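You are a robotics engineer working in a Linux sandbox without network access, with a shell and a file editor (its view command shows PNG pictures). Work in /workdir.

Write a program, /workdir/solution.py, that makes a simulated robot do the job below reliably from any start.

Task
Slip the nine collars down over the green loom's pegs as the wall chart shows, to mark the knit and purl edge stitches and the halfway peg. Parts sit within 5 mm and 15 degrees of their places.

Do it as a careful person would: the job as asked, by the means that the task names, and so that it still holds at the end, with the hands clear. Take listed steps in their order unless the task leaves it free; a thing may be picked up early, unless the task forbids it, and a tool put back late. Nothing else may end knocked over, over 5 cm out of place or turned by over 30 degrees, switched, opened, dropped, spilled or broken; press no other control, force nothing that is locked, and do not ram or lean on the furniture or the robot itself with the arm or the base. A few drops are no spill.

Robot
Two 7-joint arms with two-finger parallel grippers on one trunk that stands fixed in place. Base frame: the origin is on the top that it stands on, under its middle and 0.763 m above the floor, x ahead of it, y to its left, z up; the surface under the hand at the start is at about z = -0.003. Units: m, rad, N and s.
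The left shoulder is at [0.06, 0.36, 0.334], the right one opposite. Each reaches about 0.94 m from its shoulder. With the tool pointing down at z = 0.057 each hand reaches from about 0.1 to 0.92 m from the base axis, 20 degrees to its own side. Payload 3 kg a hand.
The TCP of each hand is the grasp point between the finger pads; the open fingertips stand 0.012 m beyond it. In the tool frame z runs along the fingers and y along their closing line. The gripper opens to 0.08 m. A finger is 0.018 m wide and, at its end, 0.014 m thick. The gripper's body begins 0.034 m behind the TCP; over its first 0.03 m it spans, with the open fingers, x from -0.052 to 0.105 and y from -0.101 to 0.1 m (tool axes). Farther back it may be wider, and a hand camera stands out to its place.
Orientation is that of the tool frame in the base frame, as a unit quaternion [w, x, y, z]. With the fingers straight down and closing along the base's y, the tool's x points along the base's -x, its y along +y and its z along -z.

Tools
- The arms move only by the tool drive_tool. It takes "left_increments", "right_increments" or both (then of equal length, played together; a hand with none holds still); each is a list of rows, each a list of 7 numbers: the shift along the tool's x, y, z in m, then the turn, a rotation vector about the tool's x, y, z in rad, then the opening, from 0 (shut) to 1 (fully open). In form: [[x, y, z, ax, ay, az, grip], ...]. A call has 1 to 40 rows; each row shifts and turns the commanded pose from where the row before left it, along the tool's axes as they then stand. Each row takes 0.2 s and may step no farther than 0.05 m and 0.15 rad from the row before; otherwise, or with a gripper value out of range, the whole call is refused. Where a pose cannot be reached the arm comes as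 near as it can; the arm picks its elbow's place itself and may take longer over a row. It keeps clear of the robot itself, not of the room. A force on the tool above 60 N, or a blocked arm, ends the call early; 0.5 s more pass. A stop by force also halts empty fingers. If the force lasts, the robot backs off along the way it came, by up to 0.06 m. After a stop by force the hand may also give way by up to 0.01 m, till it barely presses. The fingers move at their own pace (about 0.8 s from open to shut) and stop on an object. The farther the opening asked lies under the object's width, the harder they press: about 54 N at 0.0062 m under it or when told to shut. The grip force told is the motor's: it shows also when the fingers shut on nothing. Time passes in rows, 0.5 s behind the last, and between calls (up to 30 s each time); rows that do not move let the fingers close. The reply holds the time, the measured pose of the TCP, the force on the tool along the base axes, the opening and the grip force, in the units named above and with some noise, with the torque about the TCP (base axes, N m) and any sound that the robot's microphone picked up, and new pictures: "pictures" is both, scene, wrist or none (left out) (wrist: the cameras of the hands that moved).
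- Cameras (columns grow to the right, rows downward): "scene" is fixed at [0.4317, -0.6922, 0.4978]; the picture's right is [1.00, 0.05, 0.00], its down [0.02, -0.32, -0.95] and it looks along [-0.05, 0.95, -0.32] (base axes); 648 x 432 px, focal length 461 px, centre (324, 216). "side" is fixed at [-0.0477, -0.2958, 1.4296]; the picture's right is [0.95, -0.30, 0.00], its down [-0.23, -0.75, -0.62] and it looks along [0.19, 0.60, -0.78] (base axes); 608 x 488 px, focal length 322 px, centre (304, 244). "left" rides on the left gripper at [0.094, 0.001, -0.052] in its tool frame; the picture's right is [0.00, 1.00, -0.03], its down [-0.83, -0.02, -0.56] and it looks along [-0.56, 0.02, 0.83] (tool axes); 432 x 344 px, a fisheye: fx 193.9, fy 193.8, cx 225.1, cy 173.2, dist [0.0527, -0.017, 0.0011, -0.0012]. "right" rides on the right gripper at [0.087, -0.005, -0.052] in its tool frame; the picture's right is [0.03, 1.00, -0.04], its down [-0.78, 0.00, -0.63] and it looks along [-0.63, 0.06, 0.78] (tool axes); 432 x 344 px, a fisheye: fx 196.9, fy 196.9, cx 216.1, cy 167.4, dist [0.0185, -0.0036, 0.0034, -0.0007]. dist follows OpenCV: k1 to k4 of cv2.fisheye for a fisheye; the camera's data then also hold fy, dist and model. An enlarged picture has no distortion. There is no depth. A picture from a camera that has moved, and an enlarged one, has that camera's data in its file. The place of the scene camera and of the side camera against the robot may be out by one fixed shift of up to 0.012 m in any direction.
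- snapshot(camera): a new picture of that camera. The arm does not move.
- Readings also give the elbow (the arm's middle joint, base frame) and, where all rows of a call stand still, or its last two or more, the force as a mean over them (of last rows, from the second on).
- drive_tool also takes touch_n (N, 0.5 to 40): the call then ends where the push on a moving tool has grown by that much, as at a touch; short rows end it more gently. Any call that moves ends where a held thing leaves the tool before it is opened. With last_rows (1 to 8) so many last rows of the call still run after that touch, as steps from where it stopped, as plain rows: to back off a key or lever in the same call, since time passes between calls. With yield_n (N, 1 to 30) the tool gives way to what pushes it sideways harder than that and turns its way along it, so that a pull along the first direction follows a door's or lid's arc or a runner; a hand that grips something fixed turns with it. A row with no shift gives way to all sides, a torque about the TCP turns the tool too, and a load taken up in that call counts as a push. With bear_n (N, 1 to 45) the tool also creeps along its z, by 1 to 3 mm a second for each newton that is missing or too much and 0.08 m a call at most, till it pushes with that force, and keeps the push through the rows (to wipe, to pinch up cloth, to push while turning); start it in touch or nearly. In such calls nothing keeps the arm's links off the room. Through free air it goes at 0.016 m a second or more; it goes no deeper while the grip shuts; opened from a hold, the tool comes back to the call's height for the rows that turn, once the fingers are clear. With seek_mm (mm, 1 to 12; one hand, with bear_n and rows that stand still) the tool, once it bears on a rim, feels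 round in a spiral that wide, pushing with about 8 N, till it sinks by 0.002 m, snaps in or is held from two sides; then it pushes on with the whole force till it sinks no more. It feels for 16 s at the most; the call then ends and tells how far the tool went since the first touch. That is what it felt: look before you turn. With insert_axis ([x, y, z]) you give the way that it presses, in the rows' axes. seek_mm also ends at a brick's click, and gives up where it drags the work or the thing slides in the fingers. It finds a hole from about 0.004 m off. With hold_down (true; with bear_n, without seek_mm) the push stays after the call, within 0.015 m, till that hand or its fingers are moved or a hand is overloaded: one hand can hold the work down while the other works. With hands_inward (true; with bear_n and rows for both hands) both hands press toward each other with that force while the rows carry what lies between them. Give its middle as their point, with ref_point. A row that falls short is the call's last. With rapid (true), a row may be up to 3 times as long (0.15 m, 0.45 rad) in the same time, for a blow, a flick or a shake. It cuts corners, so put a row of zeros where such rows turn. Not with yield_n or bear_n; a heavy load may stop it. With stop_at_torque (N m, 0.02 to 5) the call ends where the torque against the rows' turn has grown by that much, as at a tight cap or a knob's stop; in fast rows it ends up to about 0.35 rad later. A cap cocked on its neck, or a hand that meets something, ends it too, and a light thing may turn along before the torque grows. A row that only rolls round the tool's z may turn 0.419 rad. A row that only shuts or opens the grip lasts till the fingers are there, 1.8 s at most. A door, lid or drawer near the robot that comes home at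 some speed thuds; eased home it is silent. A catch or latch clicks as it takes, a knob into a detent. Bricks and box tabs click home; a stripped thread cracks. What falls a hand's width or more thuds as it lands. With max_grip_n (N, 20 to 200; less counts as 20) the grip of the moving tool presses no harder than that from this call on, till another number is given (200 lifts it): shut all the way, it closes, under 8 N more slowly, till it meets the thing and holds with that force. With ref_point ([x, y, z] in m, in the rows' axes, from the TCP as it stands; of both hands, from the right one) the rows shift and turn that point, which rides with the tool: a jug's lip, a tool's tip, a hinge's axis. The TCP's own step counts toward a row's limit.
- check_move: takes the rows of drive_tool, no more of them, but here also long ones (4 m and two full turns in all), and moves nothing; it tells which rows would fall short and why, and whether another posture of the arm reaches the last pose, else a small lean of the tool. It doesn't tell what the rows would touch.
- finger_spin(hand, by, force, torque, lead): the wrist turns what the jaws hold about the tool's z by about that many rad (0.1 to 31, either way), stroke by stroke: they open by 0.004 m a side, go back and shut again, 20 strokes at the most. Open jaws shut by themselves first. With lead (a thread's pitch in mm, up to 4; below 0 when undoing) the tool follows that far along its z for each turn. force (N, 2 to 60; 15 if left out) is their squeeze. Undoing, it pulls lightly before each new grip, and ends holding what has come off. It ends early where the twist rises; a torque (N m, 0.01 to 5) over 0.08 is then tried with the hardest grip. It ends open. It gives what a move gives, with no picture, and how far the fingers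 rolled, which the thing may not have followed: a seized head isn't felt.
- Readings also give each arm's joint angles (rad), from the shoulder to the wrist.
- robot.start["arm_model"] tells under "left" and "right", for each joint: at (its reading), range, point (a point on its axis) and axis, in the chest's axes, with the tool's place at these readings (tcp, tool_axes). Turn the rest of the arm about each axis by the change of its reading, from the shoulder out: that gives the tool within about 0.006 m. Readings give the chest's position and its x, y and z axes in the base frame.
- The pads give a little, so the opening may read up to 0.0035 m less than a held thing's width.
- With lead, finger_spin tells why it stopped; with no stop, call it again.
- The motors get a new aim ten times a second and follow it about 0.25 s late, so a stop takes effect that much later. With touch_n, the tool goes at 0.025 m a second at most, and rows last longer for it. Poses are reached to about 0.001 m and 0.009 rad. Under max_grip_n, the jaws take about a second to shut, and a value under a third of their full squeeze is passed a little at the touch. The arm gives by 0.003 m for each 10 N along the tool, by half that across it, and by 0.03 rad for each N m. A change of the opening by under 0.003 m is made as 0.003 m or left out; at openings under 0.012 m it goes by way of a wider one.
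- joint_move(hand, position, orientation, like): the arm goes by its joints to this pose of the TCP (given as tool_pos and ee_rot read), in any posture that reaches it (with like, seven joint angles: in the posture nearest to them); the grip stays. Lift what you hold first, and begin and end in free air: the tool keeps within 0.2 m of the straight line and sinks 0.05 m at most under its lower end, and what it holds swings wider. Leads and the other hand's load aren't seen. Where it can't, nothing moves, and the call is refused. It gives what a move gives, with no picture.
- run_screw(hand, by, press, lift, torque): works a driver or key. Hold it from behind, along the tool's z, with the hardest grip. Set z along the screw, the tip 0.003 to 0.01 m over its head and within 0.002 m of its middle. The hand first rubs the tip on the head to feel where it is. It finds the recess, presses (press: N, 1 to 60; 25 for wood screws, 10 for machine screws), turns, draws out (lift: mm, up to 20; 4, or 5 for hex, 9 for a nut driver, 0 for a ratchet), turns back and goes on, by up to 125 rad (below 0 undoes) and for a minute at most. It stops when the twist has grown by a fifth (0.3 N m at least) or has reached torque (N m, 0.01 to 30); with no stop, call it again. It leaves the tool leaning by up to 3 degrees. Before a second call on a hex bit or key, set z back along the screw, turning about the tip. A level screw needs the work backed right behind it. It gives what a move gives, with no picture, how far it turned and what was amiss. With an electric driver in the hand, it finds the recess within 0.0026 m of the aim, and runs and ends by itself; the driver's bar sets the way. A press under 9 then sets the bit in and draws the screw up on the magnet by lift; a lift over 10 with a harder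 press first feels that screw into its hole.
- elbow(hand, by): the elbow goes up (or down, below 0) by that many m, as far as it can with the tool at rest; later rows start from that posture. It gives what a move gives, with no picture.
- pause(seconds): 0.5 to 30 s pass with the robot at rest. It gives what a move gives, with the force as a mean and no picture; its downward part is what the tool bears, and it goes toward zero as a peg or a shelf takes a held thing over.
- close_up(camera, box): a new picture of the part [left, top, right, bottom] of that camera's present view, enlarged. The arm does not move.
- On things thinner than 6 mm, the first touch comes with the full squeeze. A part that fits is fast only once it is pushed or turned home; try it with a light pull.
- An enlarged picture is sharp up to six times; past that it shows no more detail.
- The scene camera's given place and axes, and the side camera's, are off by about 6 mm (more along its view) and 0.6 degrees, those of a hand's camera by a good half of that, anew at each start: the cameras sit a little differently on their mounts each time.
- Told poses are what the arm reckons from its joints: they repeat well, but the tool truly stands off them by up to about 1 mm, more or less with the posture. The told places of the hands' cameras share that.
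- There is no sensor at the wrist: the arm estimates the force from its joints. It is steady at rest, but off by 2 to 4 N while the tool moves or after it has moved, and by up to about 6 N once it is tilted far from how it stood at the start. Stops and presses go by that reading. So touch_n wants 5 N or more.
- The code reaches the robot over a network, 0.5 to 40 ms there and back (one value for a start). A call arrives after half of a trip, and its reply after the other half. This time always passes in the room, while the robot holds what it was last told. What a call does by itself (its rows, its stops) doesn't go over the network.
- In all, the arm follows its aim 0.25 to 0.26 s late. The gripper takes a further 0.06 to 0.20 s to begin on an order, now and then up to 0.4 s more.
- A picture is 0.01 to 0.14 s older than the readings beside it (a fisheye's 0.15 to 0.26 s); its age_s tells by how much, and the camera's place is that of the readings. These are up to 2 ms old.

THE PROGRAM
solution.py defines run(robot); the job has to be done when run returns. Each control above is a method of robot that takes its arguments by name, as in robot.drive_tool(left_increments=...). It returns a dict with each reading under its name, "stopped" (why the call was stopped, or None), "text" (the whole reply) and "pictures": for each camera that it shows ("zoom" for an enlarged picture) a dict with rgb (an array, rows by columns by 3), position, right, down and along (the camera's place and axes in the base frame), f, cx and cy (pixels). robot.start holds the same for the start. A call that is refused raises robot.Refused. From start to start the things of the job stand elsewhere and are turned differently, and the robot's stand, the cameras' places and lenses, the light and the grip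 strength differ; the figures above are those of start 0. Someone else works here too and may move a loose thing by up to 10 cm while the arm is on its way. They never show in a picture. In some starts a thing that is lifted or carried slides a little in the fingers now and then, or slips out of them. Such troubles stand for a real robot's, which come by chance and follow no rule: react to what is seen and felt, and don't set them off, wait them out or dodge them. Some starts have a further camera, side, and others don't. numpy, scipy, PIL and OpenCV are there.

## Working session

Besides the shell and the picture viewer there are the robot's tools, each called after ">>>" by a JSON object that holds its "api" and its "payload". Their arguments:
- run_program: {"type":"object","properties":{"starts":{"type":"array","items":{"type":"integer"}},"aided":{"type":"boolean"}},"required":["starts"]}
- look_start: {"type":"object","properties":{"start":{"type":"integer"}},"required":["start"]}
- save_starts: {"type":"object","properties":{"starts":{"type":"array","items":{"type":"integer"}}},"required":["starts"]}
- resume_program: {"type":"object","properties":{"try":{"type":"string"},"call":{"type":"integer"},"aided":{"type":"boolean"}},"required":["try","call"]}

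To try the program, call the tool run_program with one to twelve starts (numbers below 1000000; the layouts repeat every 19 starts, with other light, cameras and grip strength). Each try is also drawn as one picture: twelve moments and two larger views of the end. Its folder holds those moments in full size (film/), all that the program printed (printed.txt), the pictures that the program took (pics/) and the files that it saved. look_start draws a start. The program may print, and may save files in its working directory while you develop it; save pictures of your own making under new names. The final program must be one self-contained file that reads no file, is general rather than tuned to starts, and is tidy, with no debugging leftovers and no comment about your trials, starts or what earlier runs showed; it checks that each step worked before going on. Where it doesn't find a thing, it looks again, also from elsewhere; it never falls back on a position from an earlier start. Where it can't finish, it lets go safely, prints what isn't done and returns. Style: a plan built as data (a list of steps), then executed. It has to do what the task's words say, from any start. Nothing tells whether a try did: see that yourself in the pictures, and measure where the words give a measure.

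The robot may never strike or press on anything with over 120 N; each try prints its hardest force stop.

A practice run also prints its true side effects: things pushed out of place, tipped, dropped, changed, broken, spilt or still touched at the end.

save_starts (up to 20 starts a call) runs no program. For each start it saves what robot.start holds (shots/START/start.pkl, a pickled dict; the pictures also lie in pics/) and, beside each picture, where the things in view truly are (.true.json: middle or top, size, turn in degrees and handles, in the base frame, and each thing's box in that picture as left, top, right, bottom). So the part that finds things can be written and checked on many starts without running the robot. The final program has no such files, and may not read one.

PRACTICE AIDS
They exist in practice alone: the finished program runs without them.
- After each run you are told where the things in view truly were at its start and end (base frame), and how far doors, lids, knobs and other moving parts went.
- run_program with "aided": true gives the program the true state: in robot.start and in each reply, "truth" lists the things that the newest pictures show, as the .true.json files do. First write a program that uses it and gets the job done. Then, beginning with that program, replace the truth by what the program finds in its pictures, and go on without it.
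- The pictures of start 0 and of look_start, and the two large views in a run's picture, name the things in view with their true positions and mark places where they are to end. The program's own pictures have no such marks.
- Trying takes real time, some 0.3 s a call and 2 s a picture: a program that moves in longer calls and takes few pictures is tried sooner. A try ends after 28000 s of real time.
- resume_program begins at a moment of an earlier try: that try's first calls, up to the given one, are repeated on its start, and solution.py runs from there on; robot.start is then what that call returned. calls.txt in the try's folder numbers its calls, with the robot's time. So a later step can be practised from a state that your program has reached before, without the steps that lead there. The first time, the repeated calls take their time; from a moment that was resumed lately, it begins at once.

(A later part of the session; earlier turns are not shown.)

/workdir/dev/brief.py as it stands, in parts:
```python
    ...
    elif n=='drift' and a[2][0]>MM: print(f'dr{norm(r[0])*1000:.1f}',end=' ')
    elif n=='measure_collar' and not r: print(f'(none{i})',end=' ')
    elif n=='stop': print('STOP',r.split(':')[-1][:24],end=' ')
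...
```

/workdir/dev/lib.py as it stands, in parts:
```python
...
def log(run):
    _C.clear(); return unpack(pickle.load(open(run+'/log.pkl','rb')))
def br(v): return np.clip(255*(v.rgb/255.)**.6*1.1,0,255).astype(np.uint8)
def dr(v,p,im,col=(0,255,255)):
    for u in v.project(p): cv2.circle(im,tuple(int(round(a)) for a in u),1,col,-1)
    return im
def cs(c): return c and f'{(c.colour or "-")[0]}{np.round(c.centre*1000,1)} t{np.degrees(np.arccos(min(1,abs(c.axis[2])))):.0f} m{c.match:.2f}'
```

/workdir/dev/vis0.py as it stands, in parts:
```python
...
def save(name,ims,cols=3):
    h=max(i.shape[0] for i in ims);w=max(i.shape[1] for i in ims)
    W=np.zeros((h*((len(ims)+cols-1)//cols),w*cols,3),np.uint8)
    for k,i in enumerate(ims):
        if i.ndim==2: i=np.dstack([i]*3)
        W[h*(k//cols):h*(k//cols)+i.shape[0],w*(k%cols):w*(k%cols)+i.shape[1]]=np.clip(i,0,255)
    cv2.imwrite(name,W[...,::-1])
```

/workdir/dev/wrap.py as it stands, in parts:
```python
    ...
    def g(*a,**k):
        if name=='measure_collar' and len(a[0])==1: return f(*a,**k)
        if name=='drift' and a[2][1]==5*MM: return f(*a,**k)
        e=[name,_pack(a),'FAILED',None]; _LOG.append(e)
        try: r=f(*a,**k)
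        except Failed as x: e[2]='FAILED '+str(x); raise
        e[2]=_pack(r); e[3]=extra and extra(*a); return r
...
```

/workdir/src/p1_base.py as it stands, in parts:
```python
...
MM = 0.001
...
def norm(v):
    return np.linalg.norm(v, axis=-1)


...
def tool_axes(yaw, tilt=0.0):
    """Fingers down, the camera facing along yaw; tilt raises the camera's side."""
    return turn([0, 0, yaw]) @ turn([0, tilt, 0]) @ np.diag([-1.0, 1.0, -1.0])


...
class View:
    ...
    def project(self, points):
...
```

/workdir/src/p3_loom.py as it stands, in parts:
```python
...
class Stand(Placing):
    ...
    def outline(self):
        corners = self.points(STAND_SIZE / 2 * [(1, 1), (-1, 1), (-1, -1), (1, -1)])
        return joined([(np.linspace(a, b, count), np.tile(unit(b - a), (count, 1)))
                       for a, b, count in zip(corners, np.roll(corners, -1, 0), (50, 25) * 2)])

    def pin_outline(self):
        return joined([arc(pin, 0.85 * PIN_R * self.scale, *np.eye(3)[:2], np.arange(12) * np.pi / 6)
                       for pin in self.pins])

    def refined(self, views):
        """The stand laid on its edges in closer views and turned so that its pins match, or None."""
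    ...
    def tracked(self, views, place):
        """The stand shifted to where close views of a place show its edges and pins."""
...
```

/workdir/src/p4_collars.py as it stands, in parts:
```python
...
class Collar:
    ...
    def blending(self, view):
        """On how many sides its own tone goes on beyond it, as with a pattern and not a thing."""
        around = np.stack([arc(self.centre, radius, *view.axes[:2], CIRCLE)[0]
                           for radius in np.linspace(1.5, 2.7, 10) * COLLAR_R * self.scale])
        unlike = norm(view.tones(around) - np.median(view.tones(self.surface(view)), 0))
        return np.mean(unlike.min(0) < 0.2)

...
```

>>> {"api": "run_program", "payload": {"starts": [1,3,4,5,8,10,13,15]}}

```text
start 1: the program ran to its end; ended at 561 s after 510 calls; force stops 0; side effects: none; picture: runs/042_start1/film.png
truly, at the start (base frame, m): serpentine knitting loom middle [0.416, 0.113, 0.012], turned -93.0 degrees; purl peg collar middle [0.285, -0.005, 0.011], turned 156.0 degrees; purl peg collar middle [0.277, -0.04, 0.011], turned -93.0 degrees; spot key middle [0.546, -0.231, 0.008], slid to -0.0 (shut 0.0, open 0.001); lamp key middle [0.558, -0.213, 0.008], slid to -0.0 (shut 0.0, open 0.001); lamp remote middle [0.56, -0.208, 0.001], turned -122.0 degrees; bead jar lid middle [0.735, -0.178, 0.084], turned -100.0 degrees; leftover yarn middle [0.63, -0.354, 0.013]; bead jar middle [0.735, -0.178, 0.042], turned -100.0 degrees; pattern sheet middle [0.672, 0.271, -0.005], its own corners [[0.589, 0.369, -0.005], [0.608, 0.16, -0.005], [0.755, 0.173, -0.005], [0.737, 0.382, -0.005]], 100% lying open; ring stitch marker middle [0.333, -0.246, -0.004], turned -15.0 degrees; winder spindle middle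 [0.701, -0.524, 0.075], turned to 0.0 degrees (shut 0.0, open 360.0); crochet hook middle [0.584, 0.027, -0.002], turned -88.0 degrees; knitted swatch middle [0.342, -0.368, 0.0], its own corners [[0.237, -0.275, 0.0], [0.242, -0.461, 0.001], [0.44, -0.456, 0.0], [0.434, -0.269, 0.0]], 100% lying open; pencil middle [0.703, 0.117, -0.001], turned -17.0 degrees; crochet hook middle [0.638, 0.034, -0.001], turned -71.0 degrees
truly, at the end (base frame, m): serpentine knitting loom middle [0.416, 0.115, 0.012], turned -93.0 degrees; knit peg collar middle [0.36, 0.052, 0.01], turned 43.0 degrees; purl peg collar middle [0.36, 0.0, 0.01], turned 94.0 degrees; knit peg collar middle [0.385, 0.03, 0.01], turned -46.0 degrees; purl peg collar middle [0.378, 0.077, 0.01], turned 153.0 degrees; knit peg collar middle [0.359, 0.017, 0.01], turned -151.0 degrees; purl peg collar middle [0.387, 0.047, 0.01], turned -44.0 degrees; knit peg collar middle [0.388, 0.064, 0.01], turned -89.0 degrees; purl peg collar middle [0.359, 0.035, 0.012], turned 177.0 degrees; crochet hook middle [0.584, 0.027, -0.002], turned -88.0 degrees; crochet hook middle [0.638, 0.034, -0.001], turned -71.0 degrees; collar stand middle [0.263, -0.018, 0.006], turned -83.0 degrees; pencil middle [0.703, 0.117, -0.001], turned -17.0 degrees; pattern sheet middle [0.672, 0.271, -0.005], its own corners [[0.589, 0.369, -0.005], [0.608, 0.16, -0.005], [0.755, 0.173, -0.005], [0.737, 0.382, -0.005]], 100% lying open; hook pot middle [0.736, 0.038, 0.04], turned -96.0 degrees; lamp remote middle [0.56, -0.208, 0.001], turned -122.0 degrees
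truly, parts that move: spot key slides from 0 (shut) to 1 (open) mm: -0 at the start, -0 to -0 on the way, -0 at the end; lamp key slides from 0 (shut) to 1 (open) mm: -0 at the start, -0 to -0 on the way, -0 at the end; winder spindle turns from 0 (shut) to 360 (open) degrees: 0 at the start, 0 to 0 on the way, 0 at the end; count key slides from 0 (shut) to 1 (open) mm: -0 at the start, -0 to -0 on the way, -0 at the end
drop at [ 0.315 -0.004  0.053]
Setback (purl collar on peg 4): the collar does not show between the fingers
drop at [0.319 0.026 0.052]
Setback (purl collar on peg 137): the collar does not show between the fingers
All nine collars are down on their pegs.

start 3: the program ran to its end; ended at 3222 s after 2357 calls; force stops 0; side effects: none; picture: runs/042_start3/film.png
truly, at the start (base frame, m): serpentine knitting loom middle [0.376, 0.052, 0.014], turned -87.0 degrees; bead jar lid middle [0.716, -0.247, 0.086], turned -111.0 degrees; bead jar middle [0.716, -0.247, 0.044], turned -111.0 degrees; leftover yarn middle [0.645, -0.415, 0.016]; lamp key middle [0.499, -0.239, 0.01], slid to -0.0 (shut 0.0, open 0.001); spot key middle [0.482, -0.253, 0.01], slid to -0.0 (shut 0.0, open 0.001); lamp remote middle [0.502, -0.235, 0.003], turned -141.0 degrees; pencil middle [0.642, 0.059, 0.001], turned -6.0 degrees; pattern sheet middle [0.644, 0.221, -0.003], its own corners [[0.559, 0.317, -0.003], [0.582, 0.108, -0.003], [0.729, 0.124, -0.003], [0.706, 0.333, -0.003]], 100% lying open; hook pot middle [0.697, -0.017, 0.043], turned -90.0 degrees; crochet hook middle [0.574, -0.049, 0.0], turned -107.0 degrees; winder spindle middle [0.689, -0.573, 0.077], turned to 0.0 degrees (shut 0.0, open 360.0); crochet hook middle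 [0.637, -0.116, 0.001], turned -83.0 degrees; notions dish middle [0.747, -0.139, 0.013], turned -87.0 degrees; knitted swatch middle [0.327, -0.424, 0.002], its own corners [[0.22, -0.334, 0.002], [0.229, -0.52, 0.003], [0.426, -0.511, 0.002], [0.417, -0.325, 0.002]], 100% lying open; yarn cake middle [0.546, -0.614, 0.024], turned 147.0 degrees
truly, at the end (base frame, m): serpentine knitting loom middle [0.358, 0.051, 0.019], turned -88.0 degrees; knit peg collar middle [0.311, -0.048, 0.022], turned 175.0 degrees; purl peg collar middle [0.31, -0.031, 0.024], turned -47.0 degrees; knit peg collar middle [0.337, -0.034, 0.02], turned -127.0 degrees; purl peg collar middle [0.336, -0.018, 0.02], turned 90.0 degrees; knit peg collar middle [0.336, -0.001, 0.02], turned -87.0 degrees; purl peg collar middle [0.325, 0.01, 0.02], turned -25.0 degrees; knit peg collar middle [0.31, -0.015, 0.022], turned -89.0 degrees; purl peg collar middle [0.314, -0.065, 0.023], turned 56.0 degrees; halfway peg collar middle [0.347, 0.054, 0.003], turned -112.0 degrees; pencil middle [0.642, 0.059, 0.001], turned -6.0 degrees; crochet hook middle [0.575, -0.049, 0.0], turned -107.0 degrees; pattern sheet middle [0.644, 0.221, -0.003], its own corners [[0.559, 0.317, -0.003], [0.582, 0.108, -0.003], [0.729, 0.124, -0.003], [0.706, 0.333, -0.003]], 100% lying open; hook pot middle [0.697, -0.017, 0.043], turned -90.0 degrees; collar stand middle [0.232, -0.074, 0.008], turned -92.0 degrees; crochet hook middle [0.637, -0.116, 0.001], turned -83.0 degrees
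truly, parts that move: lamp key slides from 0 (shut) to 1 (open) mm: -0 at the start, -0 to -0 on the way, -0 at the end; spot key slides from 0 (shut) to 1 (open) mm: -0 at the start, -0 to -0 on the way, -0 at the end; winder spindle turns from 0 (shut) to 360 (open) degrees: 0 at the start, 0 to 0 on the way, 0 at the end; count key slides from 0 (shut) to 1 (open) mm: -0 at the start, -0 to -0 on the way, -0 at the end; yarn scale tare button slides from 0 (shut) to 2 (open) mm: -0 at the start, -0 to -0 on the way, -0 at the end; notions box lid turns from 0 (shut) to 115 (open) degrees: -0 at the start, -0 to -0 on the way, -0 at the end
drop at [ 0.355 -0.035  0.053]
Setback (knit collar on peg 134): the collar does not show between the fingers
drop at [0.359 0.05  0.053]
Setback (halfway collar on peg 69): the collar has moved between the fingers
Setback (halfway collar on peg 69): the collar is out of reach
Setback (halfway collar on peg 69): something lies where the loom was to go
Setback (halfway collar on peg 69): something lies where the loom was to go
Setback (loom back in its place): something lies where the loom was to go
Setback (loom back in its place): something lies where the loom was to go
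Setback (loom back in its place): something lies where the loom was to go
Setback (loom back in its place): something lies where the loom was to go
Setback (halfway collar on peg 69): something lies where the loom was to go
Setback (halfway collar on peg 69): something lies where the loom was to go
Setback (halfway collar on peg 69): something lies where the loom was to go
Setback (halfway collar on peg 69): something lies where the loom was to go
Not done: halfway collar on peg 69

start 4: the program ran to its end; ended at 9643 s after 6701 calls; force stops 0; side effects: none; picture: runs/042_start4/film.png
truly, at the start (base frame, m): serpentine knitting loom middle [0.313, 0.097, 0.013], turned -88.0 degrees; bead jar lid middle [0.673, -0.17, 0.084], turned -92.0 degrees; pattern sheet middle [0.599, 0.279, -0.005], its own corners [[0.514, 0.375, -0.005], [0.537, 0.166, -0.005], [0.684, 0.182, -0.005], [0.661, 0.391, -0.005]], 100% lying open; bead jar middle [0.673, -0.17, 0.041], turned -92.0 degrees; lamp key middle [0.511, -0.208, 0.007], slid to -0.0 (shut 0.0, open 0.001); lamp remote middle [0.514, -0.204, 0.001], turned -137.0 degrees; spot key middle [0.495, -0.223, 0.007], slid to -0.0 (shut 0.0, open 0.001); pencil middle [0.622, 0.132, -0.001], turned -1.0 degrees; crochet hook middle [0.596, -0.053, -0.001], turned -78.0 degrees; notions dish middle [0.682, -0.068, 0.011], turned -88.0 degrees; crochet hook middle [0.541, -0.01, -0.002], turned -83.0 degrees; hook pot middle [0.678, 0.042, 0.042], turned -88.0 degrees; leftover yarn middle [0.576, -0.348, 0.013]; ring stitch marker middle [0.266, -0.242, -0.004], turned -73.0 degrees; coil stitch marker middle [0.26, 0.006, 0.007], turned -88.0 degrees; winder spindle middle [0.645,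 -0.515, 0.075], turned to 0.0 degrees (shut 0.0, open 360.0)
truly, at the end (base frame, m): serpentine knitting loom middle [0.356, 0.1, 0.013], turned -90.0 degrees; knit peg collar middle [0.301, -0.008, 0.01], turned 155.0 degrees; purl peg collar middle [0.318, 0.056, 0.01], turned 30.0 degrees; knit peg collar middle [0.301, 0.029, 0.01], turned -1.0 degrees; purl peg collar middle [0.3, 0.01, 0.012], turned -114.0 degrees; knit peg collar middle [0.329, 0.007, 0.01], turned -177.0 degrees; purl peg collar middle [0.304, -0.026, 0.01], turned 130.0 degrees; knit peg collar middle [0.329, 0.044, 0.01], turned -36.0 degrees; purl peg collar middle [0.33, 0.025, 0.01], turned 146.0 degrees; halfway peg collar middle [0.372, 0.094, 0.004], turned 139.0 degrees; crochet hook middle [0.541, -0.01, -0.002], turned -83.0 degrees; pencil middle [0.622, 0.132, -0.001], turned -1.0 degrees; hook pot middle [0.678, 0.042, 0.042], turned -88.0 degrees; crochet hook middle [0.596, -0.053, -0.001], turned -78.0 degrees; pattern sheet middle [0.599, 0.279, -0.005], its own corners [[0.514, 0.375, -0.005], [0.537, 0.166, -0.005], [0.684, 0.182, -0.005], [0.661, 0.391, -0.005]], 100% lying open; collar stand middle [0.188, -0.029, 0.006], turned -85.0 degrees
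truly, parts that move: lamp key slides from 0 (shut) to 1 (open) mm: -0 at the start, -0 to -0 on the way, -0 at the end; spot key slides from 0 (shut) to 1 (open) mm: -0 at the start, -0 to -0 on the way, -0 at the end; winder spindle turns from 0 (shut) to 360 (open) degrees: 0 at the start, 0 to 0 on the way, 0 at the end; count key slides from 0 (shut) to 1 (open) mm: -0 at the start, -0 to -0 on the way, -0 at the end; yarn scale tare button slides from 0 (shut) to 2 (open) mm: -0 at the start, -0 to -0 on the way, -0 at the end; winder crank turns from 0 (shut) to 360 (open) degrees: 0 at the start, 0 to 0 on the way, 0 at the end
drop at [0.288 0.026 0.054]
Setback (purl collar on peg 135): the collar has moved between the fingers
drop at [0.324 0.093 0.054]
Setback (halfway collar on peg 69): the collar has moved between the fingers
Setback (halfway collar on peg 69): no orange collar came to stand upright within reach
Setback (halfway collar on peg 69): no orange collar came to stand upright within reach
Setback (halfway collar on peg 69): no orange collar came to stand upright within reach
Setback (halfway collar on peg 69): no orange collar came to stand upright within reach
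Setback (halfway collar on peg 69): something lies where the loom was to go
Setback (halfway collar on peg 69): something lies where the loom was to go
Setback (halfway collar on peg 69): no orange collar came to stand upright within reach
Setback (halfway collar on peg 69): something lies where the loom was to go
Setback (halfway collar on peg 69): something lies where the loom was to go
Setback (halfway collar on peg 69): something lies where the loom was to go
Setback (halfway collar on peg 69): no orange collar came to stand upright within reach
Not done: halfway collar on peg 69

start 5: the program ran to its end; ended at 682 s after 588 calls; force stops 0; side effects: none; picture: runs/042_start5/film.png
truly, at the start (base frame, m): serpentine knitting loom middle [0.35, 0.056, 0.016], turned -89.0 degrees; bead jar lid middle [0.673, -0.23, 0.089], turned -133.0 degrees; bead jar middle [0.673, -0.23, 0.046], turned -133.0 degrees; pencil middle [0.633, 0.071, 0.004], turned -2.0 degrees; leftover yarn middle [0.626, -0.4, 0.018]; lamp key middle [0.518, -0.22, 0.012], slid to -0.0 (shut 0.0, open 0.001); pattern sheet middle [0.63, 0.23, 0.0], its own corners [[0.547, 0.328, 0.0], [0.566, 0.119, 0.0], [0.714, 0.133, 0.0], [0.694, 0.342, 0.0]], 100% lying open; spot key middle [0.499, -0.231, 0.012], slid to -0.0 (shut 0.0, open 0.001); lamp remote middle [0.522, -0.216, 0.006], turned -148.0 degrees; hook pot middle [0.715, -0.009, 0.046], turned -90.0 degrees; crochet hook middle [0.557, -0.053, 0.003], turned -87.0 degrees; notions dish middle [0.682, -0.126, 0.015], turned -82.0 degrees; crochet hook middle [0.604, -0.069, 0.004], turned -93.0 degrees; winder spindle middle [0.665, -0.564, 0.08], turned to 0.0 degrees (shut 0.0, open 360.0);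 coil stitch marker middle [0.3, -0.026, 0.011], turned -89.0 degrees; yarn cake middle [0.521, -0.603, 0.028], turned 146.0 degrees
truly, at the end (base frame, m): serpentine knitting loom middle [0.349, 0.056, 0.016], turned -89.0 degrees; knit peg collar middle [0.326, 0.004, 0.014], turned 138.0 degrees; purl peg collar middle [0.326, -0.012, 0.014], turned -123.0 degrees; knit peg collar middle [0.3, -0.043, 0.014], turned -24.0 degrees; purl peg collar middle [0.303, -0.06, 0.014], turned 40.0 degrees; knit peg collar middle [0.299, -0.008, 0.014], turned -35.0 degrees; purl peg collar middle [0.299, -0.026, 0.016], turned 52.0 degrees; knit peg collar middle [0.327, -0.029, 0.014], turned 1.0 degrees; purl peg collar middle [0.315, 0.016, 0.014], turned -38.0 degrees; pencil middle [0.633, 0.071, 0.004], turned -2.0 degrees; crochet hook middle [0.557, -0.053, 0.003], turned -87.0 degrees; pattern sheet middle [0.63, 0.23, 0.0], its own corners [[0.547, 0.328, 0.0], [0.566, 0.119, 0.0], [0.714, 0.133, 0.0], [0.694, 0.342, 0.0]], 100% lying open; crochet hook middle [0.604, -0.069, 0.004], turned -93.0 degrees; hook pot middle [0.715, -0.009, 0.046], turned -90.0 degrees; collar stand middle [0.233, -0.075, 0.01], turned -76.0 degrees; notions dish middle [0.682, -0.126, 0.015], turned -82.0 degrees
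truly, parts that move: lamp key slides from 0 (shut) to 1 (open) mm: -0 at the start, -0 to -0 on the way, -0 at the end; spot key slides from 0 (shut) to 1 (open) mm: -0 at the start, -0 to -0 on the way, -0 at the end; winder spindle turns from 0 (shut) to 360 (open) degrees: 0 at the start, 0 to 0 on the way, 0 at the end; count key slides from 0 (shut) to 1 (open) mm: -0 at the start, -0 to -0 on the way, -0 at the end; yarn scale tare button slides from 0 (shut) to 2 (open) mm: -0 at the start, -0 to -0 on the way, -0 at the end
drop at [ 0.263 -0.037  0.056]
Setback (purl collar on peg 2): the collar does not show between the fingers
drop at [ 0.303 -0.061  0.056]
Setback (purl collar on peg 4): the collar does not show between the fingers
All nine collars are down on their pegs.

start 8: the program ran to its end; ended at 1442 s after 1249 calls; force stops 0; side effects: none; picture: runs/042_start8/film.png
truly, at the start (base frame, m): serpentine knitting loom middle [0.38, 0.098, 0.007], turned -91.0 degrees; bead jar lid middle [0.653, -0.223, 0.079], turned -95.0 degrees; pattern sheet middle [0.637, 0.236, -0.01], its own corners [[0.558, 0.337, -0.01], [0.569, 0.128, -0.009], [0.717, 0.135, -0.01], [0.706, 0.345, -0.01]], 100% lying open; bead jar middle [0.653, -0.223, 0.037], turned -95.0 degrees; pencil middle [0.652, 0.07, -0.006], turned 17.0 degrees; hook pot middle [0.674, 0.001, 0.038], turned -77.0 degrees; notions dish middle [0.71, -0.108, 0.007], turned -84.0 degrees; lamp key middle [0.48, -0.231, 0.003], slid to -0.0 (shut 0.0, open 0.001); lamp remote middle [0.483, -0.227, -0.004], turned -142.0 degrees; crochet hook middle [0.545, -0.05, -0.007], turned -86.0 degrees; crochet hook middle [0.609, -0.054, -0.006], turned -87.0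 degrees; leftover yarn middle [0.602, -0.368, 0.009]; spot key middle [0.463, -0.244, 0.003], slid to -0.0 (shut 0.0, open 0.001); coil stitch marker middle [0.326, 0.016, 0.002], turned -91.0 degrees; winder spindle middle [0.638, -0.559, 0.071], turned to 0.0 degrees (shut 0.0, open 360.0); loom hook middle [0.271, 0.421, -0.004], turned 41.0 degrees
truly, at the end (base frame, m): serpentine knitting loom middle [0.379, 0.099, 0.007], turned -92.0 degrees; knit peg collar middle [0.325, 0.034, 0.005], turned 106.0 degrees; purl peg collar middle [0.325, -0.018, 0.005], turned -62.0 degrees; knit peg collar middle [0.325, -0.001, 0.005], turned 140.0 degrees; purl peg collar middle [0.342, 0.059, 0.005], turned -109.0 degrees; knit peg collar middle [0.353, 0.047, 0.005], turned 13.0 degrees; purl peg collar middle [0.352, 0.029, 0.005], turned 47.0 degrees; knit peg collar middle [0.352, 0.012, 0.005], turned -47.0 degrees; purl peg collar middle [0.324, 0.017, 0.007], turned -93.0 degrees; crochet hook middle [0.545, -0.05, -0.007], turned -86.0 degrees; pencil middle [0.652, 0.07, -0.006], turned 17.0 degrees; pattern sheet middle [0.637, 0.236, -0.01], its own corners [[0.558, 0.337, -0.01], [0.569, 0.128, -0.009], [0.717, 0.135, -0.01], [0.706, 0.345, -0.01]], 100% lying open; crochet hook middle [0.609, -0.054, -0.006], turned -87.0 degrees; hook pot middle [0.674, 0.001, 0.038], turned -77.0 degrees; collar stand middle [0.207, -0.037, 0.001], turned -89.0 degrees; loom hook middle [0.271, 0.421, -0.004], turned 41.0 degrees
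truly, parts that move: lamp key slides from 0 (shut) to 1 (open) mm: -0 at the start, -0 to -0 on the way, -0 at the end; spot key slides from 0 (shut) to 1 (open) mm: -0 at the start, -0 to -0 on the way, -0 at the end; winder spindle turns from 0 (shut) to 360 (open) degrees: 0 at the start, 0 to 0 on the way, 0 at the end; count key slides from 0 (shut) to 1 (open) mm: -0 at the start, -0 to -0 on the way, -0 at the end; yarn scale tare button slides from 0 (shut) to 2 (open) mm: -0 at the start, -0 to -0 on the way, -0 at the end; notions box lid turns from 0 (shut) to 115 (open) degrees: -0 at the start, -0 to -0 on the way, -0 at the end
drop at [ 0.329 -0.016  0.047]
Setback (purl collar on peg 4): the collar does not show between the fingers
drop at [ 0.268 -0.015  0.048]
Setback (purl collar on peg 135): the collar does not show between the fingers
Setback (purl collar on peg 137): a place to look at is out of reach
Setback (purl collar on peg 137): a place to look at is out of reach
All nine collars are down on their pegs.

start 10: the program ran to its end; ended at 1076 s after 964 calls; force stops 0; side effects: none; picture: runs/042_start10/film.png
truly, at the start (base frame, m): serpentine knitting loom middle [0.364, 0.027, 0.014], turned -79.0 degrees; knit peg collar middle [0.247, -0.023, 0.013], turned 172.0 degrees; purl peg collar middle [0.247, -0.058, 0.013], turned 85.0 degrees; knit peg collar middle [0.275, -0.054, 0.013], turned 94.0 degrees; purl peg collar middle [0.217, -0.175, 0.0], turned 119.0 degrees; knit peg collar middle [0.253, -0.138, 0.013], turned 146.0 degrees; purl peg collar middle [0.279, -0.123, 0.013], turned 5.0 degrees; knit peg collar middle [0.254, -0.089, 0.013], turned -27.0 degrees; purl peg collar middle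 [0.262, -0.168, 0.013], turned -39.0 degrees; halfway peg collar middle [0.284, -0.153, 0.013], turned 8.0 degrees; ring stitch marker middle [0.357, -0.317, -0.004], turned -35.0 degrees; ring stitch marker middle [0.33, -0.311, -0.004], turned -28.0 degrees; knitted swatch middle [0.402, -0.44, 0.0], its own corners [[0.282, -0.368, 0.0], [0.322, -0.55, 0.001], [0.515, -0.509, 0.0], [0.475, -0.326, 0.0]], 100% lying open; coil stitch marker middle [0.292, -0.279, -0.004], turned -110.0 degrees; ring stitch marker middle [0.286, -0.344, -0.004], turned -93.0 degrees; oval stitch marker middle [0.279, -0.282, -0.004], turned -81.0 degrees
truly, at the end (base frame, m): serpentine knitting loom middle [0.363, 0.03, 0.014], turned -80.0 degrees; knit peg collar middle [0.319, -0.052, 0.011], turned 113.0 degrees; purl peg collar middle [0.331, -0.108, 0.012], turned 29.0 degrees; knit peg collar middle [0.326, -0.089, 0.012], turned 99.0 degrees; purl peg collar middle [0.322, -0.069, 0.014], turned 64.0 degrees; knit peg collar middle [0.351, -0.069, 0.012], turned 139.0 degrees; purl peg collar middle [0.332, -0.021, 0.011], turned -128.0 degrees; knit peg collar middle [0.346, -0.032, 0.011], turned -86.0 degrees; purl peg collar middle [0.349, -0.051, 0.011], turned -81.0 degrees; crochet hook middle [0.555, -0.005, -0.002], turned -61.0 degrees; pencil middle [0.616, 0.105, -0.001], turned 21.0 degrees; pattern sheet middle [0.61, 0.249, -0.004], its own corners [[0.511, 0.33, -0.004], [0.567, 0.128, -0.004], [0.71, 0.167, -0.004], [0.653, 0.37, -0.004]], 100% lying open; hook pot middle [0.727, 0.073, 0.047], turned -116.0 degrees; collar stand middle [0.258, -0.094, 0.008], turned -83.0 degrees; crochet hook middle [0.66, -0.095, 0.0], turned -101.0 degrees; loom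 hook middle [0.215, 0.351, 0.001], turned 43.0 degrees
truly, parts that move: yarn scale tare button slides from 0 (shut) to 2 (open) mm: -0 at the start, -0 to -0 on the way, -0 at the end
drop at [ 0.326 -0.092  0.055]
Setback (knit collar on peg 3): the collar does not show between the fingers
drop at [ 0.346 -0.057  0.056]
Setback (purl collar on peg 135): the collar does not show between the fingers
Setback (knit collar on peg 136): the fingers do not feel the collar
All nine collars are down on their pegs.

start 13: the program ran to its end; ended at 587 s after 511 calls; force stops 0; side effects: none; picture: runs/042_start13/film.png
truly, at the start (base frame, m): serpentine knitting loom middle [0.394, 0.033, 0.012], turned -97.0 degrees; bead jar lid middle [0.683, -0.318, 0.083], turned -137.0 degrees; bead jar middle [0.683, -0.318, 0.041], turned -137.0 degrees; notions dish middle [0.744, -0.219, 0.01], turned -74.0 degrees; lamp key middle [0.492, -0.28, 0.007], slid to -0.0 (shut 0.0, open 0.001); lamp remote middle [0.495, -0.276, 0.0], turned -139.0 degrees; spot key middle [0.475, -0.294, 0.007], slid to -0.0 (shut 0.0, open 0.001); crochet hook middle [0.637, -0.149, -0.002], turned -101.0 degrees; leftover yarn middle [0.646, -0.469, 0.013]; pattern sheet middle [0.707, 0.165, -0.006], its own corners [[0.639, 0.274, -0.006], [0.627, 0.064, -0.006], [0.774, 0.055, -0.006], [0.787, 0.265, -0.006]], 100% lying open; pencil middle [0.688, 0.012, -0.002], turned -1.0 degrees; crochet hook middle [0.59, -0.114, -0.003], turned -101.0 degrees; hook pot middle [0.743, -0.058, 0.043], turned -94.0 degrees; coil stitch marker middle [0.33, -0.044, 0.006], turned -97.0 degrees; winder spindle middle [0.62, -0.626, 0.074], turned to 0.0 degrees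 (shut 0.0, open 360.0); loom hook middle [0.353, 0.397, 0.0], turned -25.0 degrees
truly, at the end (base frame, m): serpentine knitting loom middle [0.396, 0.032, 0.012], turned -97.0 degrees; knit peg collar middle [0.334, -0.029, 0.009], turned 92.0 degrees; purl peg collar middle [0.354, -0.005, 0.009], turned -63.0 degrees; knit peg collar middle [0.331, -0.064, 0.009], turned 158.0 degrees; purl peg collar middle [0.329, -0.082, 0.009], turned 81.0 degrees; knit peg collar middle [0.364, -0.018, 0.009], turned -84.0 degrees; purl peg collar middle [0.332, -0.046, 0.011], turned 127.0 degrees; knit peg collar middle [0.359, -0.053, 0.009], turned 7.0 degrees; purl peg collar middle [0.361, -0.036, 0.009], turned 42.0 degrees; collar stand middle [0.244, -0.066, 0.006], turned -97.0 degrees; pencil middle [0.688, 0.012, -0.002], turned -1.0 degrees; crochet hook middle [0.59, -0.114, -0.003], turned -101.0 degrees; pattern sheet middle [0.707, 0.165, -0.006], its own corners [[0.639, 0.274, -0.006], [0.627, 0.064, -0.006], [0.774, 0.055, -0.006], [0.787, 0.265, -0.006]], 100% lying open; loom hook middle [0.353, 0.397, 0.0], turned -25.0 degrees; crochet hook middle [0.637, -0.149, -0.002], turned -101.0 degrees; hook pot middle [0.743, -0.058, 0.043], turned -94.0 degrees
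truly, parts that move: lamp key slides from 0 (shut) to 1 (open) mm: -0 at the start, -0 to -0 on the way, -0 at the end; spot key slides from 0 (shut) to 1 (open) mm: -0 at the start, -0 to -0 on the way, -0 at the end; winder spindle turns from 0 (shut) to 360 (open) degrees: 0 at the start, 0 to 0 on the way, 0 at the end; reset key slides from 0 (shut) to 1 (open) mm: -0 at the start, -0 to -0 on the way, -0 at the end; count key slides from 0 (shut) to 1 (open) mm: -0 at the start, -0 to -0 on the way, -0 at the end
drop at [ 0.319 -0.041  0.051]
Setback (knit collar on peg 1): the collar does not show between the fingers
drop at [ 0.303 -0.051  0.052]
Setback (halfway collar on peg 69): the collar has moved between the fingers
All nine collars are down on their pegs.

start 15: the program ran to its end; ended at 1310 s after 1097 calls; force stops 0; side effects: none; picture: runs/042_start15/film.png
truly, at the start (base frame, m): serpentine knitting loom middle [0.41, 0.062, 0.016], turned -100.0 degrees; knit peg collar middle [0.214, 0.033, 0.002], turned -52.0 degrees; purl peg collar middle [0.24, 0.005, 0.015], turned 126.0 degrees; knit peg collar middle [0.21, -0.087, 0.015], turned -41.0 degrees; purl peg collar middle [0.275, -0.029, 0.015], turned 5.0 degrees; knit peg collar middle [0.261, -0.057, 0.015], turned -16.0 degrees; purl peg collar middle [0.257, -0.084, 0.015], turned -17.0 degrees; knit peg collar middle [0.235, -0.055, 0.015], turned 18.0 degrees; purl peg collar middle [0.202, -0.021, 0.002], turned -91.0 degrees; halfway peg collar middle [0.28, 0.02, 0.015], turned -54.0 degrees; bead jar lid middle [0.71, -0.309, 0.087], turned -87.0 degrees; bead jar middle [0.71, -0.309, 0.045], turned -87.0 degrees; lamp key middle [0.51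, -0.228, 0.011], slid to -0.0 (shut 0.0, open 0.001); spot key middle [0.495, -0.244, 0.011], slid to -0.0 (shut 0.0, open 0.001); lamp remote middle [0.513, -0.224, 0.004], turned -133.0 degrees; notions dish middle [0.693, -0.179, 0.014], turned -68.0 degrees
truly, at the end (base frame, m): serpentine knitting loom middle [0.41, 0.062, 0.016], turned -100.0 degrees; knit peg collar middle [0.346, 0.004, 0.013], turned -97.0 degrees; purl peg collar middle [0.342, -0.013, 0.015], turned -170.0 degrees; knit peg collar middle [0.339, -0.031, 0.013], turned -9.0 degrees; purl peg collar middle [0.373, -0.005, 0.013], turned 87.0 degrees; knit peg collar middle [0.376, 0.012, 0.013], turned 1.0 degrees; purl peg collar middle [0.367, 0.027, 0.013], turned -42.0 degrees; knit peg collar middle [0.369, -0.022, 0.013], turned 37.0 degrees; purl peg collar middle [0.338, -0.049, 0.013], turned -131.0 degrees; crochet hook middle [0.561, -0.076, 0.001], turned -100.0 degrees; collar stand middle [0.248, -0.048, 0.01], turned -102.0 degrees; pattern sheet middle [0.698, 0.18, -0.002], its own corners [[0.63, 0.289, -0.002], [0.618, 0.079, -0.001], [0.766, 0.071, -0.002], [0.777, 0.281, -0.002]], 100% lying open; pencil middle [0.694, 0.021, 0.002], turned 16.0 degrees; loom hook middle [0.349, 0.399, 0.003], turned 32.0 degrees; hook pot middle [0.721, -0.062, 0.049], turned -128.0 degrees; crochet hook middle [0.619, -0.152, 0.002], turned -125.0 degrees
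truly, parts that move: lamp key slides from 0 (shut) to 1 (open) mm: -0 at the start, -0 to -0 on the way, -0 at the end; spot key slides from 0 (shut) to 1 (open) mm: -0 at the start, -0 to -0 on the way, -0 at the end; notions box lid turns from 0 (shut) to 115 (open) degrees: -0 at the start, -0 to -0 on the way, -0 at the end; count key slides from 0 (shut) to 1 (open) mm: -0 at the start, -0 to -0 on the way, -0 at the end; winder spindle turns from 0 (shut) to 360 (open) degrees: 0 at the start, 0 to 0 on the way, 0 at the end
drop at [ 0.341 -0.017  0.057]
Setback (purl collar on peg 2): the collar does not show between the fingers
Setback (knit collar on peg 134): the fingers met something beside the collar
drop at [ 0.263 -0.056  0.056]
Setback (knit collar on peg 136): the collar does not show between the fingers
Setback (purl collar on peg 137): something lies where the loom was to go
Setback (purl collar on peg 137): the arm fell short
Setback (purl collar on peg 137): the fingers do not feel the collar
All nine collars are down on their pegs.
```

```bash
cd /workdir && python3 dev/brief.py runs/042_start{3,8,10,15} | sed -E 's/(\(none[0-9]+\) ){2,}/(nones) /g' | grep -E "==|MOVE|F\]|nograsp|DOWN" | cut -c1-150 | awk '/==/{n=0} n++<11'; python3 - <<'E'
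import sys; sys.path.insert(0,'dev')
from lib import *
for run in ('runs/042_start15','runs/040_start2'):
  L=log(run)
  for i,(n,a,r,x) in enumerate(L):
    if n=='stop' and 'short' in r: print(run,i,L[i-1][0],a[0],a[1],a[2], [l[:300] for l in a[3].split('\n') if 'short' in l or l.startswith(a[0]+'_joint')])
E
```

```text
== runs/042_start3 (255, 502)
147 p (218,-27,13) mer4.0 lo0.3,-0 g9.8:10.5/2 mh.9,.0,.90 DROP [355.07 -35.08] >134 [F] mh-1.4,-.1,.27 DOWN0.0 lo0.2,1 
173 pL (356,-36,29) mer3.0 lo0.4,-0 g9.8:10.2/35 DOWN0.0 lo0.4,0/35N 
312 o (220,-51,13) mer2.7 lo0.3,-0 g9.8:10.0/3 mh.6,.0,.94 DROP [359.46  50.31] >69 [F] mh.5,.5,.57 DOWN0.0 lo0.6,1 
366 MOVE [-27. -30.   0.] lo0.2,1 g25.8:31.1/34! lo0.2,1/34N lo0.2,1/35N 
395 nograsp [F] 
435 MOVE [65.87 48.16  0.  ] [F] lo0.2,-0 g25.8:30.6/28! lo1.2,3/28N lo0.7,-0/28N 
486 MOVE [30.44 18.51  0.  ] lo0.2,1 g25.8:31.2/34! lo0.5,1/34N lo0.4,1/34N 
532 MOVE [30.08 17.29  0.  ] lo0.3,0 g25.8:31.1/35! lo0.2,1/34N lo0.2,1/35N 
581 MOVE [-50.9   -9.21   0.  ] lo0.6,0 g25.8:31.2/34! lo1.0,1/34N lo0.7,1/34N 
629 MOVE [28.97 17.94  0.  ] [F] lo0.2,1 g25.8:31.2/34! lo0.0,12/34N STOP  the force on the tool c lo0.4,2/34N 
== runs/042_start8 (263, 163)
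121 w (222,11,6) mer3.9 lo0.5,0 g10.2:10.5/2 mh.3,.0,.96 DROP [329.32 -16.17] >4 [F] mh-3.8,.0,.09 DOWN0.0 lo0.3,-1 
221 w (165,-72,-6) mer2.8 lo0.1,-0 g10.2:10.1/2 mh-.0,.0,.93 DROP [267.77 -15.31] >135 [F] mh4.2,-.1,.31 DOWN0.0 lo0.1,0 
253 wL (254,21,-4) mer-1.2 lo0.1,0 g6.2:5.9/19 DOWN0.0 lo0.7,-0/19N 
268 wL (270,82,-4) mer3.9 lo0.5,1 g10.1:10.1/2 DOWN0.84 lo0.9,-0/2N 
531 MOVE [-33. -24.   0.] lo0.2,-1 g26.6:31.6/20! lo0.2,0/19N lo0.1,0/20N 
562 wL (339,-6,-4) mer3.5 lo0.4,1 g10.2:10.5/1 DOWN0.84 lo0.9,0/1N 
632 MOVE [33.18 24.18 -0.  ] lo0.7,-0 g26.6:31.6/20! lo0.1,0/20N lo0.0,0/19N 
== runs/042_start10 (203, 115)
85 p (255,-90,12) mer2.1 lo0.6,-0 g11.3:11.3/3 mh-.4,.0,.90 DROP [326.44 -91.57] >3 [F] mh.0,-.1,.32 DOWN0.0 lo0.4,1 
208 w (280,-123,12) mer4.0 lo0.1,-0 g11.3:11.5/2 mh-.1,.0,.94 DROP [346.17 -56.59] >135 [F] mh2.6,-.1,.29 DOWN0.0 lo0.3,1 
277 pL (307,-98,0) mer-3.0 lo0.6,-0 g11.3:11.8/4 DOWN0.84 lo0.6,0/4N 
289 p (170,-103,-1) mer4.0 [F] lo0.4,1 g11.3:11.8/0! g10.9:10.7/0! g11.1:10.7/0! g10.5:10.7/0! 
417 MOVE [24. 33.  0.] lo0.1,-0 g29.2:34.4/39! lo1.0,-0/38N lo0.7,-0/38N 
501 MOVE [-23.62 -33.57  -0.  ] loom1.9 lo0.2,-0 g29.3:34.4/40! lo0.5,1/40N lo0.1,0/40N 
== runs/042_start15 (242, 137)
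57 w (257,-84,15) mer3.9 lo0.3,0 g10.6:10.6/2 mh.5,.0,.94 DROP [341.04 -16.61] >2 [F] mh2.0,-.1,.20 DOWN0.0 lo0.2,1 
186 p (235,-56,14) mer-0.2 [F] lo0.5,6 STOP  the force on the tool c 
281 p (260,-58,15) mer2.9 lo0.3,-0 g10.5:10.4/2 mh.7,.0,.96 DROP [262.54 -55.69] >136 [F] mh2.9,.2,.40 DOWN0.0 lo0.3,1 
429 MOVE [-30.  15.   0.] [F] lo0.6,1 g27.5:32.4/28! lo0.2,9/28N STOP  the force on the tool c lo0.4,1/29N 
496 wL (304,12,4) mer-4.5 lo0.3,1 g6.5:7.6/23 DOWN0.84 lo0.3,1/22N 
509 wL (217,89,3) mer3.6 [F] lo0.7,-0 g10.5:10.8/0! g10.2:9.8/0! g10.4:10.8/0! g9.8:9.6/0! 
536 wL (269,162,3) mer3.7 lo0.7,1 g10.6:11.0/2 DOWN0.84 lo0.5,1/2N 
runs/042_start15 465 park left (array([ 0.17, -0.22,  0.07]), np.float64(-2.404208573426126), 0.0) [ 0.17 -0.22  0.06] ['left_joint angles: [0.422, 0.948, 1.004, 1.972, -1.073, 0.897, -0.377]']
runs/040_start2 608 park right (array([ 0.4 , -0.41,  0.07]), np.float64(0.7153730332198165), 0.0) [ 0.39 -0.41  0.07] ['right_joint angles: [2.014, -0.168, -2.328, 2.866, -0.653, 0.202, -0.393]']
```

```bash
cd /workdir && cat > dev/cl.py <<'E'
from lib import *
ims=[]
for arg in sys.argv[1:]:
    run,ids=arg.split(':'); L=log(glob.glob('runs/'+run.replace('s','_start'))[0])
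    for i in map(int,ids.split(',')):
        while not(L[i][0]=='measure_collar' and L[i][2]): i-=1
        n,a,r,x=L[i]; print(run,i,cs(r),[round(r.blending(v),2) for v in a[0]])
        for v in a[0]:
            u=v.project(r.centre).astype(int); im=dr(v,r.outline(v)[0][::3],br(v)); im=cv2.copyMakeBorder(im,130,130,130,130,0)[u[1]:u[1]+260,u[0]:u[0]+260].copy()
            cv2.putText(im,f'{run} {i}',(2,12),0,.45,(255,255,0)); ims.append(im)
save('v/a.png',ims,4)
E
python3 dev/cl.py 042s10:289 042s15:186,496,509 042s3:366,395; python3 dev/brief.py runs/042_start10 | sed -E 's/(\(none[0-9]+\) ){2,}/(nones) /g' | grep -A2 "^289" | cut -c1-120
```

```text
042s10 286 p[ 169.9 -102.6   -0.9] t2 m0.61 [np.float64(0.0), np.float64(0.0)]
042s15 183 p[235.3 -55.9  14. ] t3 m0.79 [np.float64(0.0), np.float64(0.0)]
042s15 493 w[303.6  11.6   4.1] t89 m0.51 [np.float64(0.0), np.float64(0.0)]
042s15 506 w[217.   88.7   3. ] t89 m0.41 [np.float64(0.0), np.float64(0.08)]
042s3 357 o[366.4  55.1   5.8] t15 m0.34 [np.float64(0.0), np.float64(0.0)]
042s3 390 o[337.   25.1   7.4] t5 m0.33 [np.float64(0.0), np.float64(0.0)]
289 p (170,-103,-1) mer4.0 [F] lo0.4,1 g11.3:11.8/0! g10.9:10.7/0! g11.1:10.7/0! g10.5:10.7/0! 
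300 survey 
321 p (156,-33,-1) mer4.0 lo0.4,1 g11.3:11.5/3 mh-.4,.0,1.00 >136 mh-.5,.0,.97 dr0.6 lo0.5,-0/4N STOP  the held thing le
```

View /workdir/v/a.png

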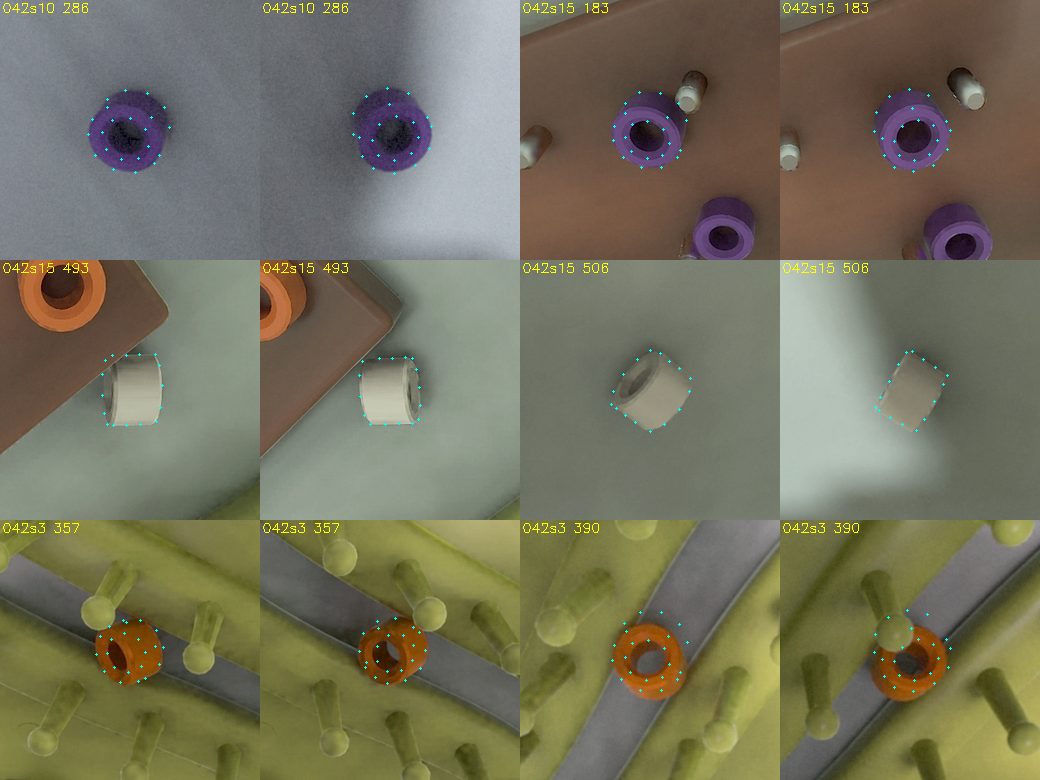

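```bash
cd /workdir && python3 - <<'E'
import sys; sys.path.insert(0,'dev')
from lib import *
for run,k in (('runs/042_start15',186),('runs/033_start8',402)):
    L=log(run); c=L[k][1][1]; print(run,cs(c),L[k+1][2])
    j=max(i for i in range(k) if L[i][0]=='survey')
    for i in range(j,k):
        n,a,r,x=L[i]
        if n=='find_collars': print(i,[cs(o) for o in r if norm(o.centre-c.centre)<.04])
        if n=='find_stand': print(r)
        if n=='grasp_for' and norm(a[2].centre-c.centre)<.005 and r: print(i,a[1],round(r.yaw,2),round(r.merit*1000,1),end=' | ')
    print()
    for i in range(k,k+150):
        n,a,r,x=L[i]
        if n=='grasp_for' and norm(a[2].centre-c.centre)<.005 and r: print(i,a[1],round(r.yaw,2),round(r.merit*1000,1),end=' | ')
    print()
E
python3 dev/brief.py runs/042_start15 | sed -n 4,10p | cut -c1-140
```

```text
runs/042_start15 p[235.3 -55.9  14. ] t3 m0.79 Grasp(tcp=array([ 0.24, -0.06,  0.02]), yaw=np.float64(-1.0218741306817294), span=0.012083709194541764, width=0.012083709194541764, merit=np.float64(-0.000180175220846044))
Stand(centre=array([ 0.25, -0.05,  0.01]), yaw=np.float64(-1.774360548314208), scale=1.0069757662118137)
74 ['p[260.7 -60.6   7.7] t1 m0.88', 'p[234.3 -58.7   7.7] t0 m0.84']
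75 ['p[234.8 -54.3   7.7] t11 m0.72', 'p[261.8 -54.6   7.7] t84 m0.60', 'w[263.1 -66.3   7.7] t4 m0.34', 'w[274.1 -56.3   7.7] t89 m0.37']
76 ['p[257.7 -59.6   7.7] t0 m0.89']
77 []
122 left -1.02 -0.1 | 182 left -0.97 -0.0 | 184 left -1.02 -0.2 | 185 left -1.02 -0.2 | 
187 left -1.02 -0.2 | 198 left -2.17 -0.2 | 201 left -2.17 -0.6 | 202 left -2.17 -0.6 | 213 left -2.17 -0.6 | 
24 p (214,33,2) mer3.9 lo0.1,-1 g10.6:10.6/1 mh-.5,.0,.98 >1 mh-.5,.0,.94 dr0.2 lo0.2,-0/3N  5:0.4 2:0.4 
57 w (257,-84,15) mer3.9 lo0.3,0 g10.6:10.6/2 mh.5,.0,.94 DROP [341.04 -16.61] >2 [F] mh2.0,-.1,.20 DOWN0.0 lo0.2,1 
69 survey 
97 w (241,5,14) mer3.9 lo0.3,1 g10.5:11.0/2 mh.2,.0,.89 >2 mh.2,.0,.71 dr0.4 lo0.2,0  2:0.4 
126 p (210,-87,15) mer3.9 lo0.4,0 g10.5:10.8/1 mh.8,.0,.99 >3 mh.9,.0,.96 dr0.4 lo0.4,0/3N   
158 w (202,-21,2) mer3.9 lo0.3,-0 g10.5:10.4/2 mh-.1,.0,.91 >4 mh-.1,.0,.85 dr0.6 lo0.6,0/5N   
186 p (235,-56,14) mer-0.2 [F] lo0.5,6 STOP  the force on the tool c Traceback (most recent call last):
  File "<stdin>", line 4, in <module>
  File "/workdir/dev/lib.py", line 24, in log
    _C.clear(); return unpack(pickle.load(open(run+'/log.pkl','rb')))
                       ~~~~~~^^^^^^^^^^^^^^^^^^^^^^^^^^^^^^^^^^^^^^^^
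  File "/workdir/dev/lib.py", line 21, in unpack
    if isinstance(a,list): return [unpack(x) for x in a]
                                   ~~~~~~^^^
  File "/workdir/dev/lib.py", line 21, in unpack
    if isinstance(a,list): return [unpack(x) for x in a]
                                   ~~~~~~^^^
  File "/workdir/dev/lib.py", line 20, in unpack
    if isinstance(a,tuple) and a and isinstance(a[0],str) and a[0]=='OBJ': return globals()[a[1]](**a[2])
                                                                                  ~~~~~~~~~~~~~~~^^^^^^^^
TypeError: Grasp.__init__() missing 1 required positional argument: 'span'
```

```bash
cd /workdir && sed -i "s/return globals()\[a\[1\]\](\*\*a\[2\])/return globals()[a[1]](**({'span':0} if a[1]=='Grasp' else {})|a[2])/" dev/lib.py && python3 - <<'E'
import sys; sys.path.insert(0,'dev')
from lib import *
ims=[]
for run,k in (('runs/042_start15',186),('runs/033_start8',402)):
    L=log(run); c=L[k][1][1]; g=L[k+1][2]
    j=max(i for i in range(k) if L[i][0]=='find_stand')
    st=L[j][2].refined([L[j+1][1][0],L[j+2][1][0]])
    for i in range(j,k):
        if L[i][0]=='measure_collar':
            vs=L[i][1][0]; s2=st.tracked(vs,L[i][1][1]); print((s2.centre-st.centre)[:2]*1000,end=' '); st=s2
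    print()
    for v in vs:
        im=dr(v,st.pin_outline()[0],br(v)); dr(v,st.outline()[0],im)
        f=np.array([(x,s*y,3) for s in(1,-1) for x in np.linspace(-9,9,10) for y in np.linspace(8,22.4,9) if abs(x)==9 or y in(8,22.4)])*MM
        dr(v,g.tcp+f@tool_axes(g.yaw).T,im,(255,0,0)); ims.append(cv2.resize(im,(400,400)))
save('v/a.png',ims,2)
E
```

```text
[0. 0.] [-0.8 -0.4] [0. 0.] [0.4 0. ] 
[0. 0.] [0. 0.] [0.  0.4] [0. 0.] [0. 0.] [0. 0.] [0. 0.] [-0.4  0.4] [0. 0.] [ 0.4 -0.4] [0. 0.] 
```

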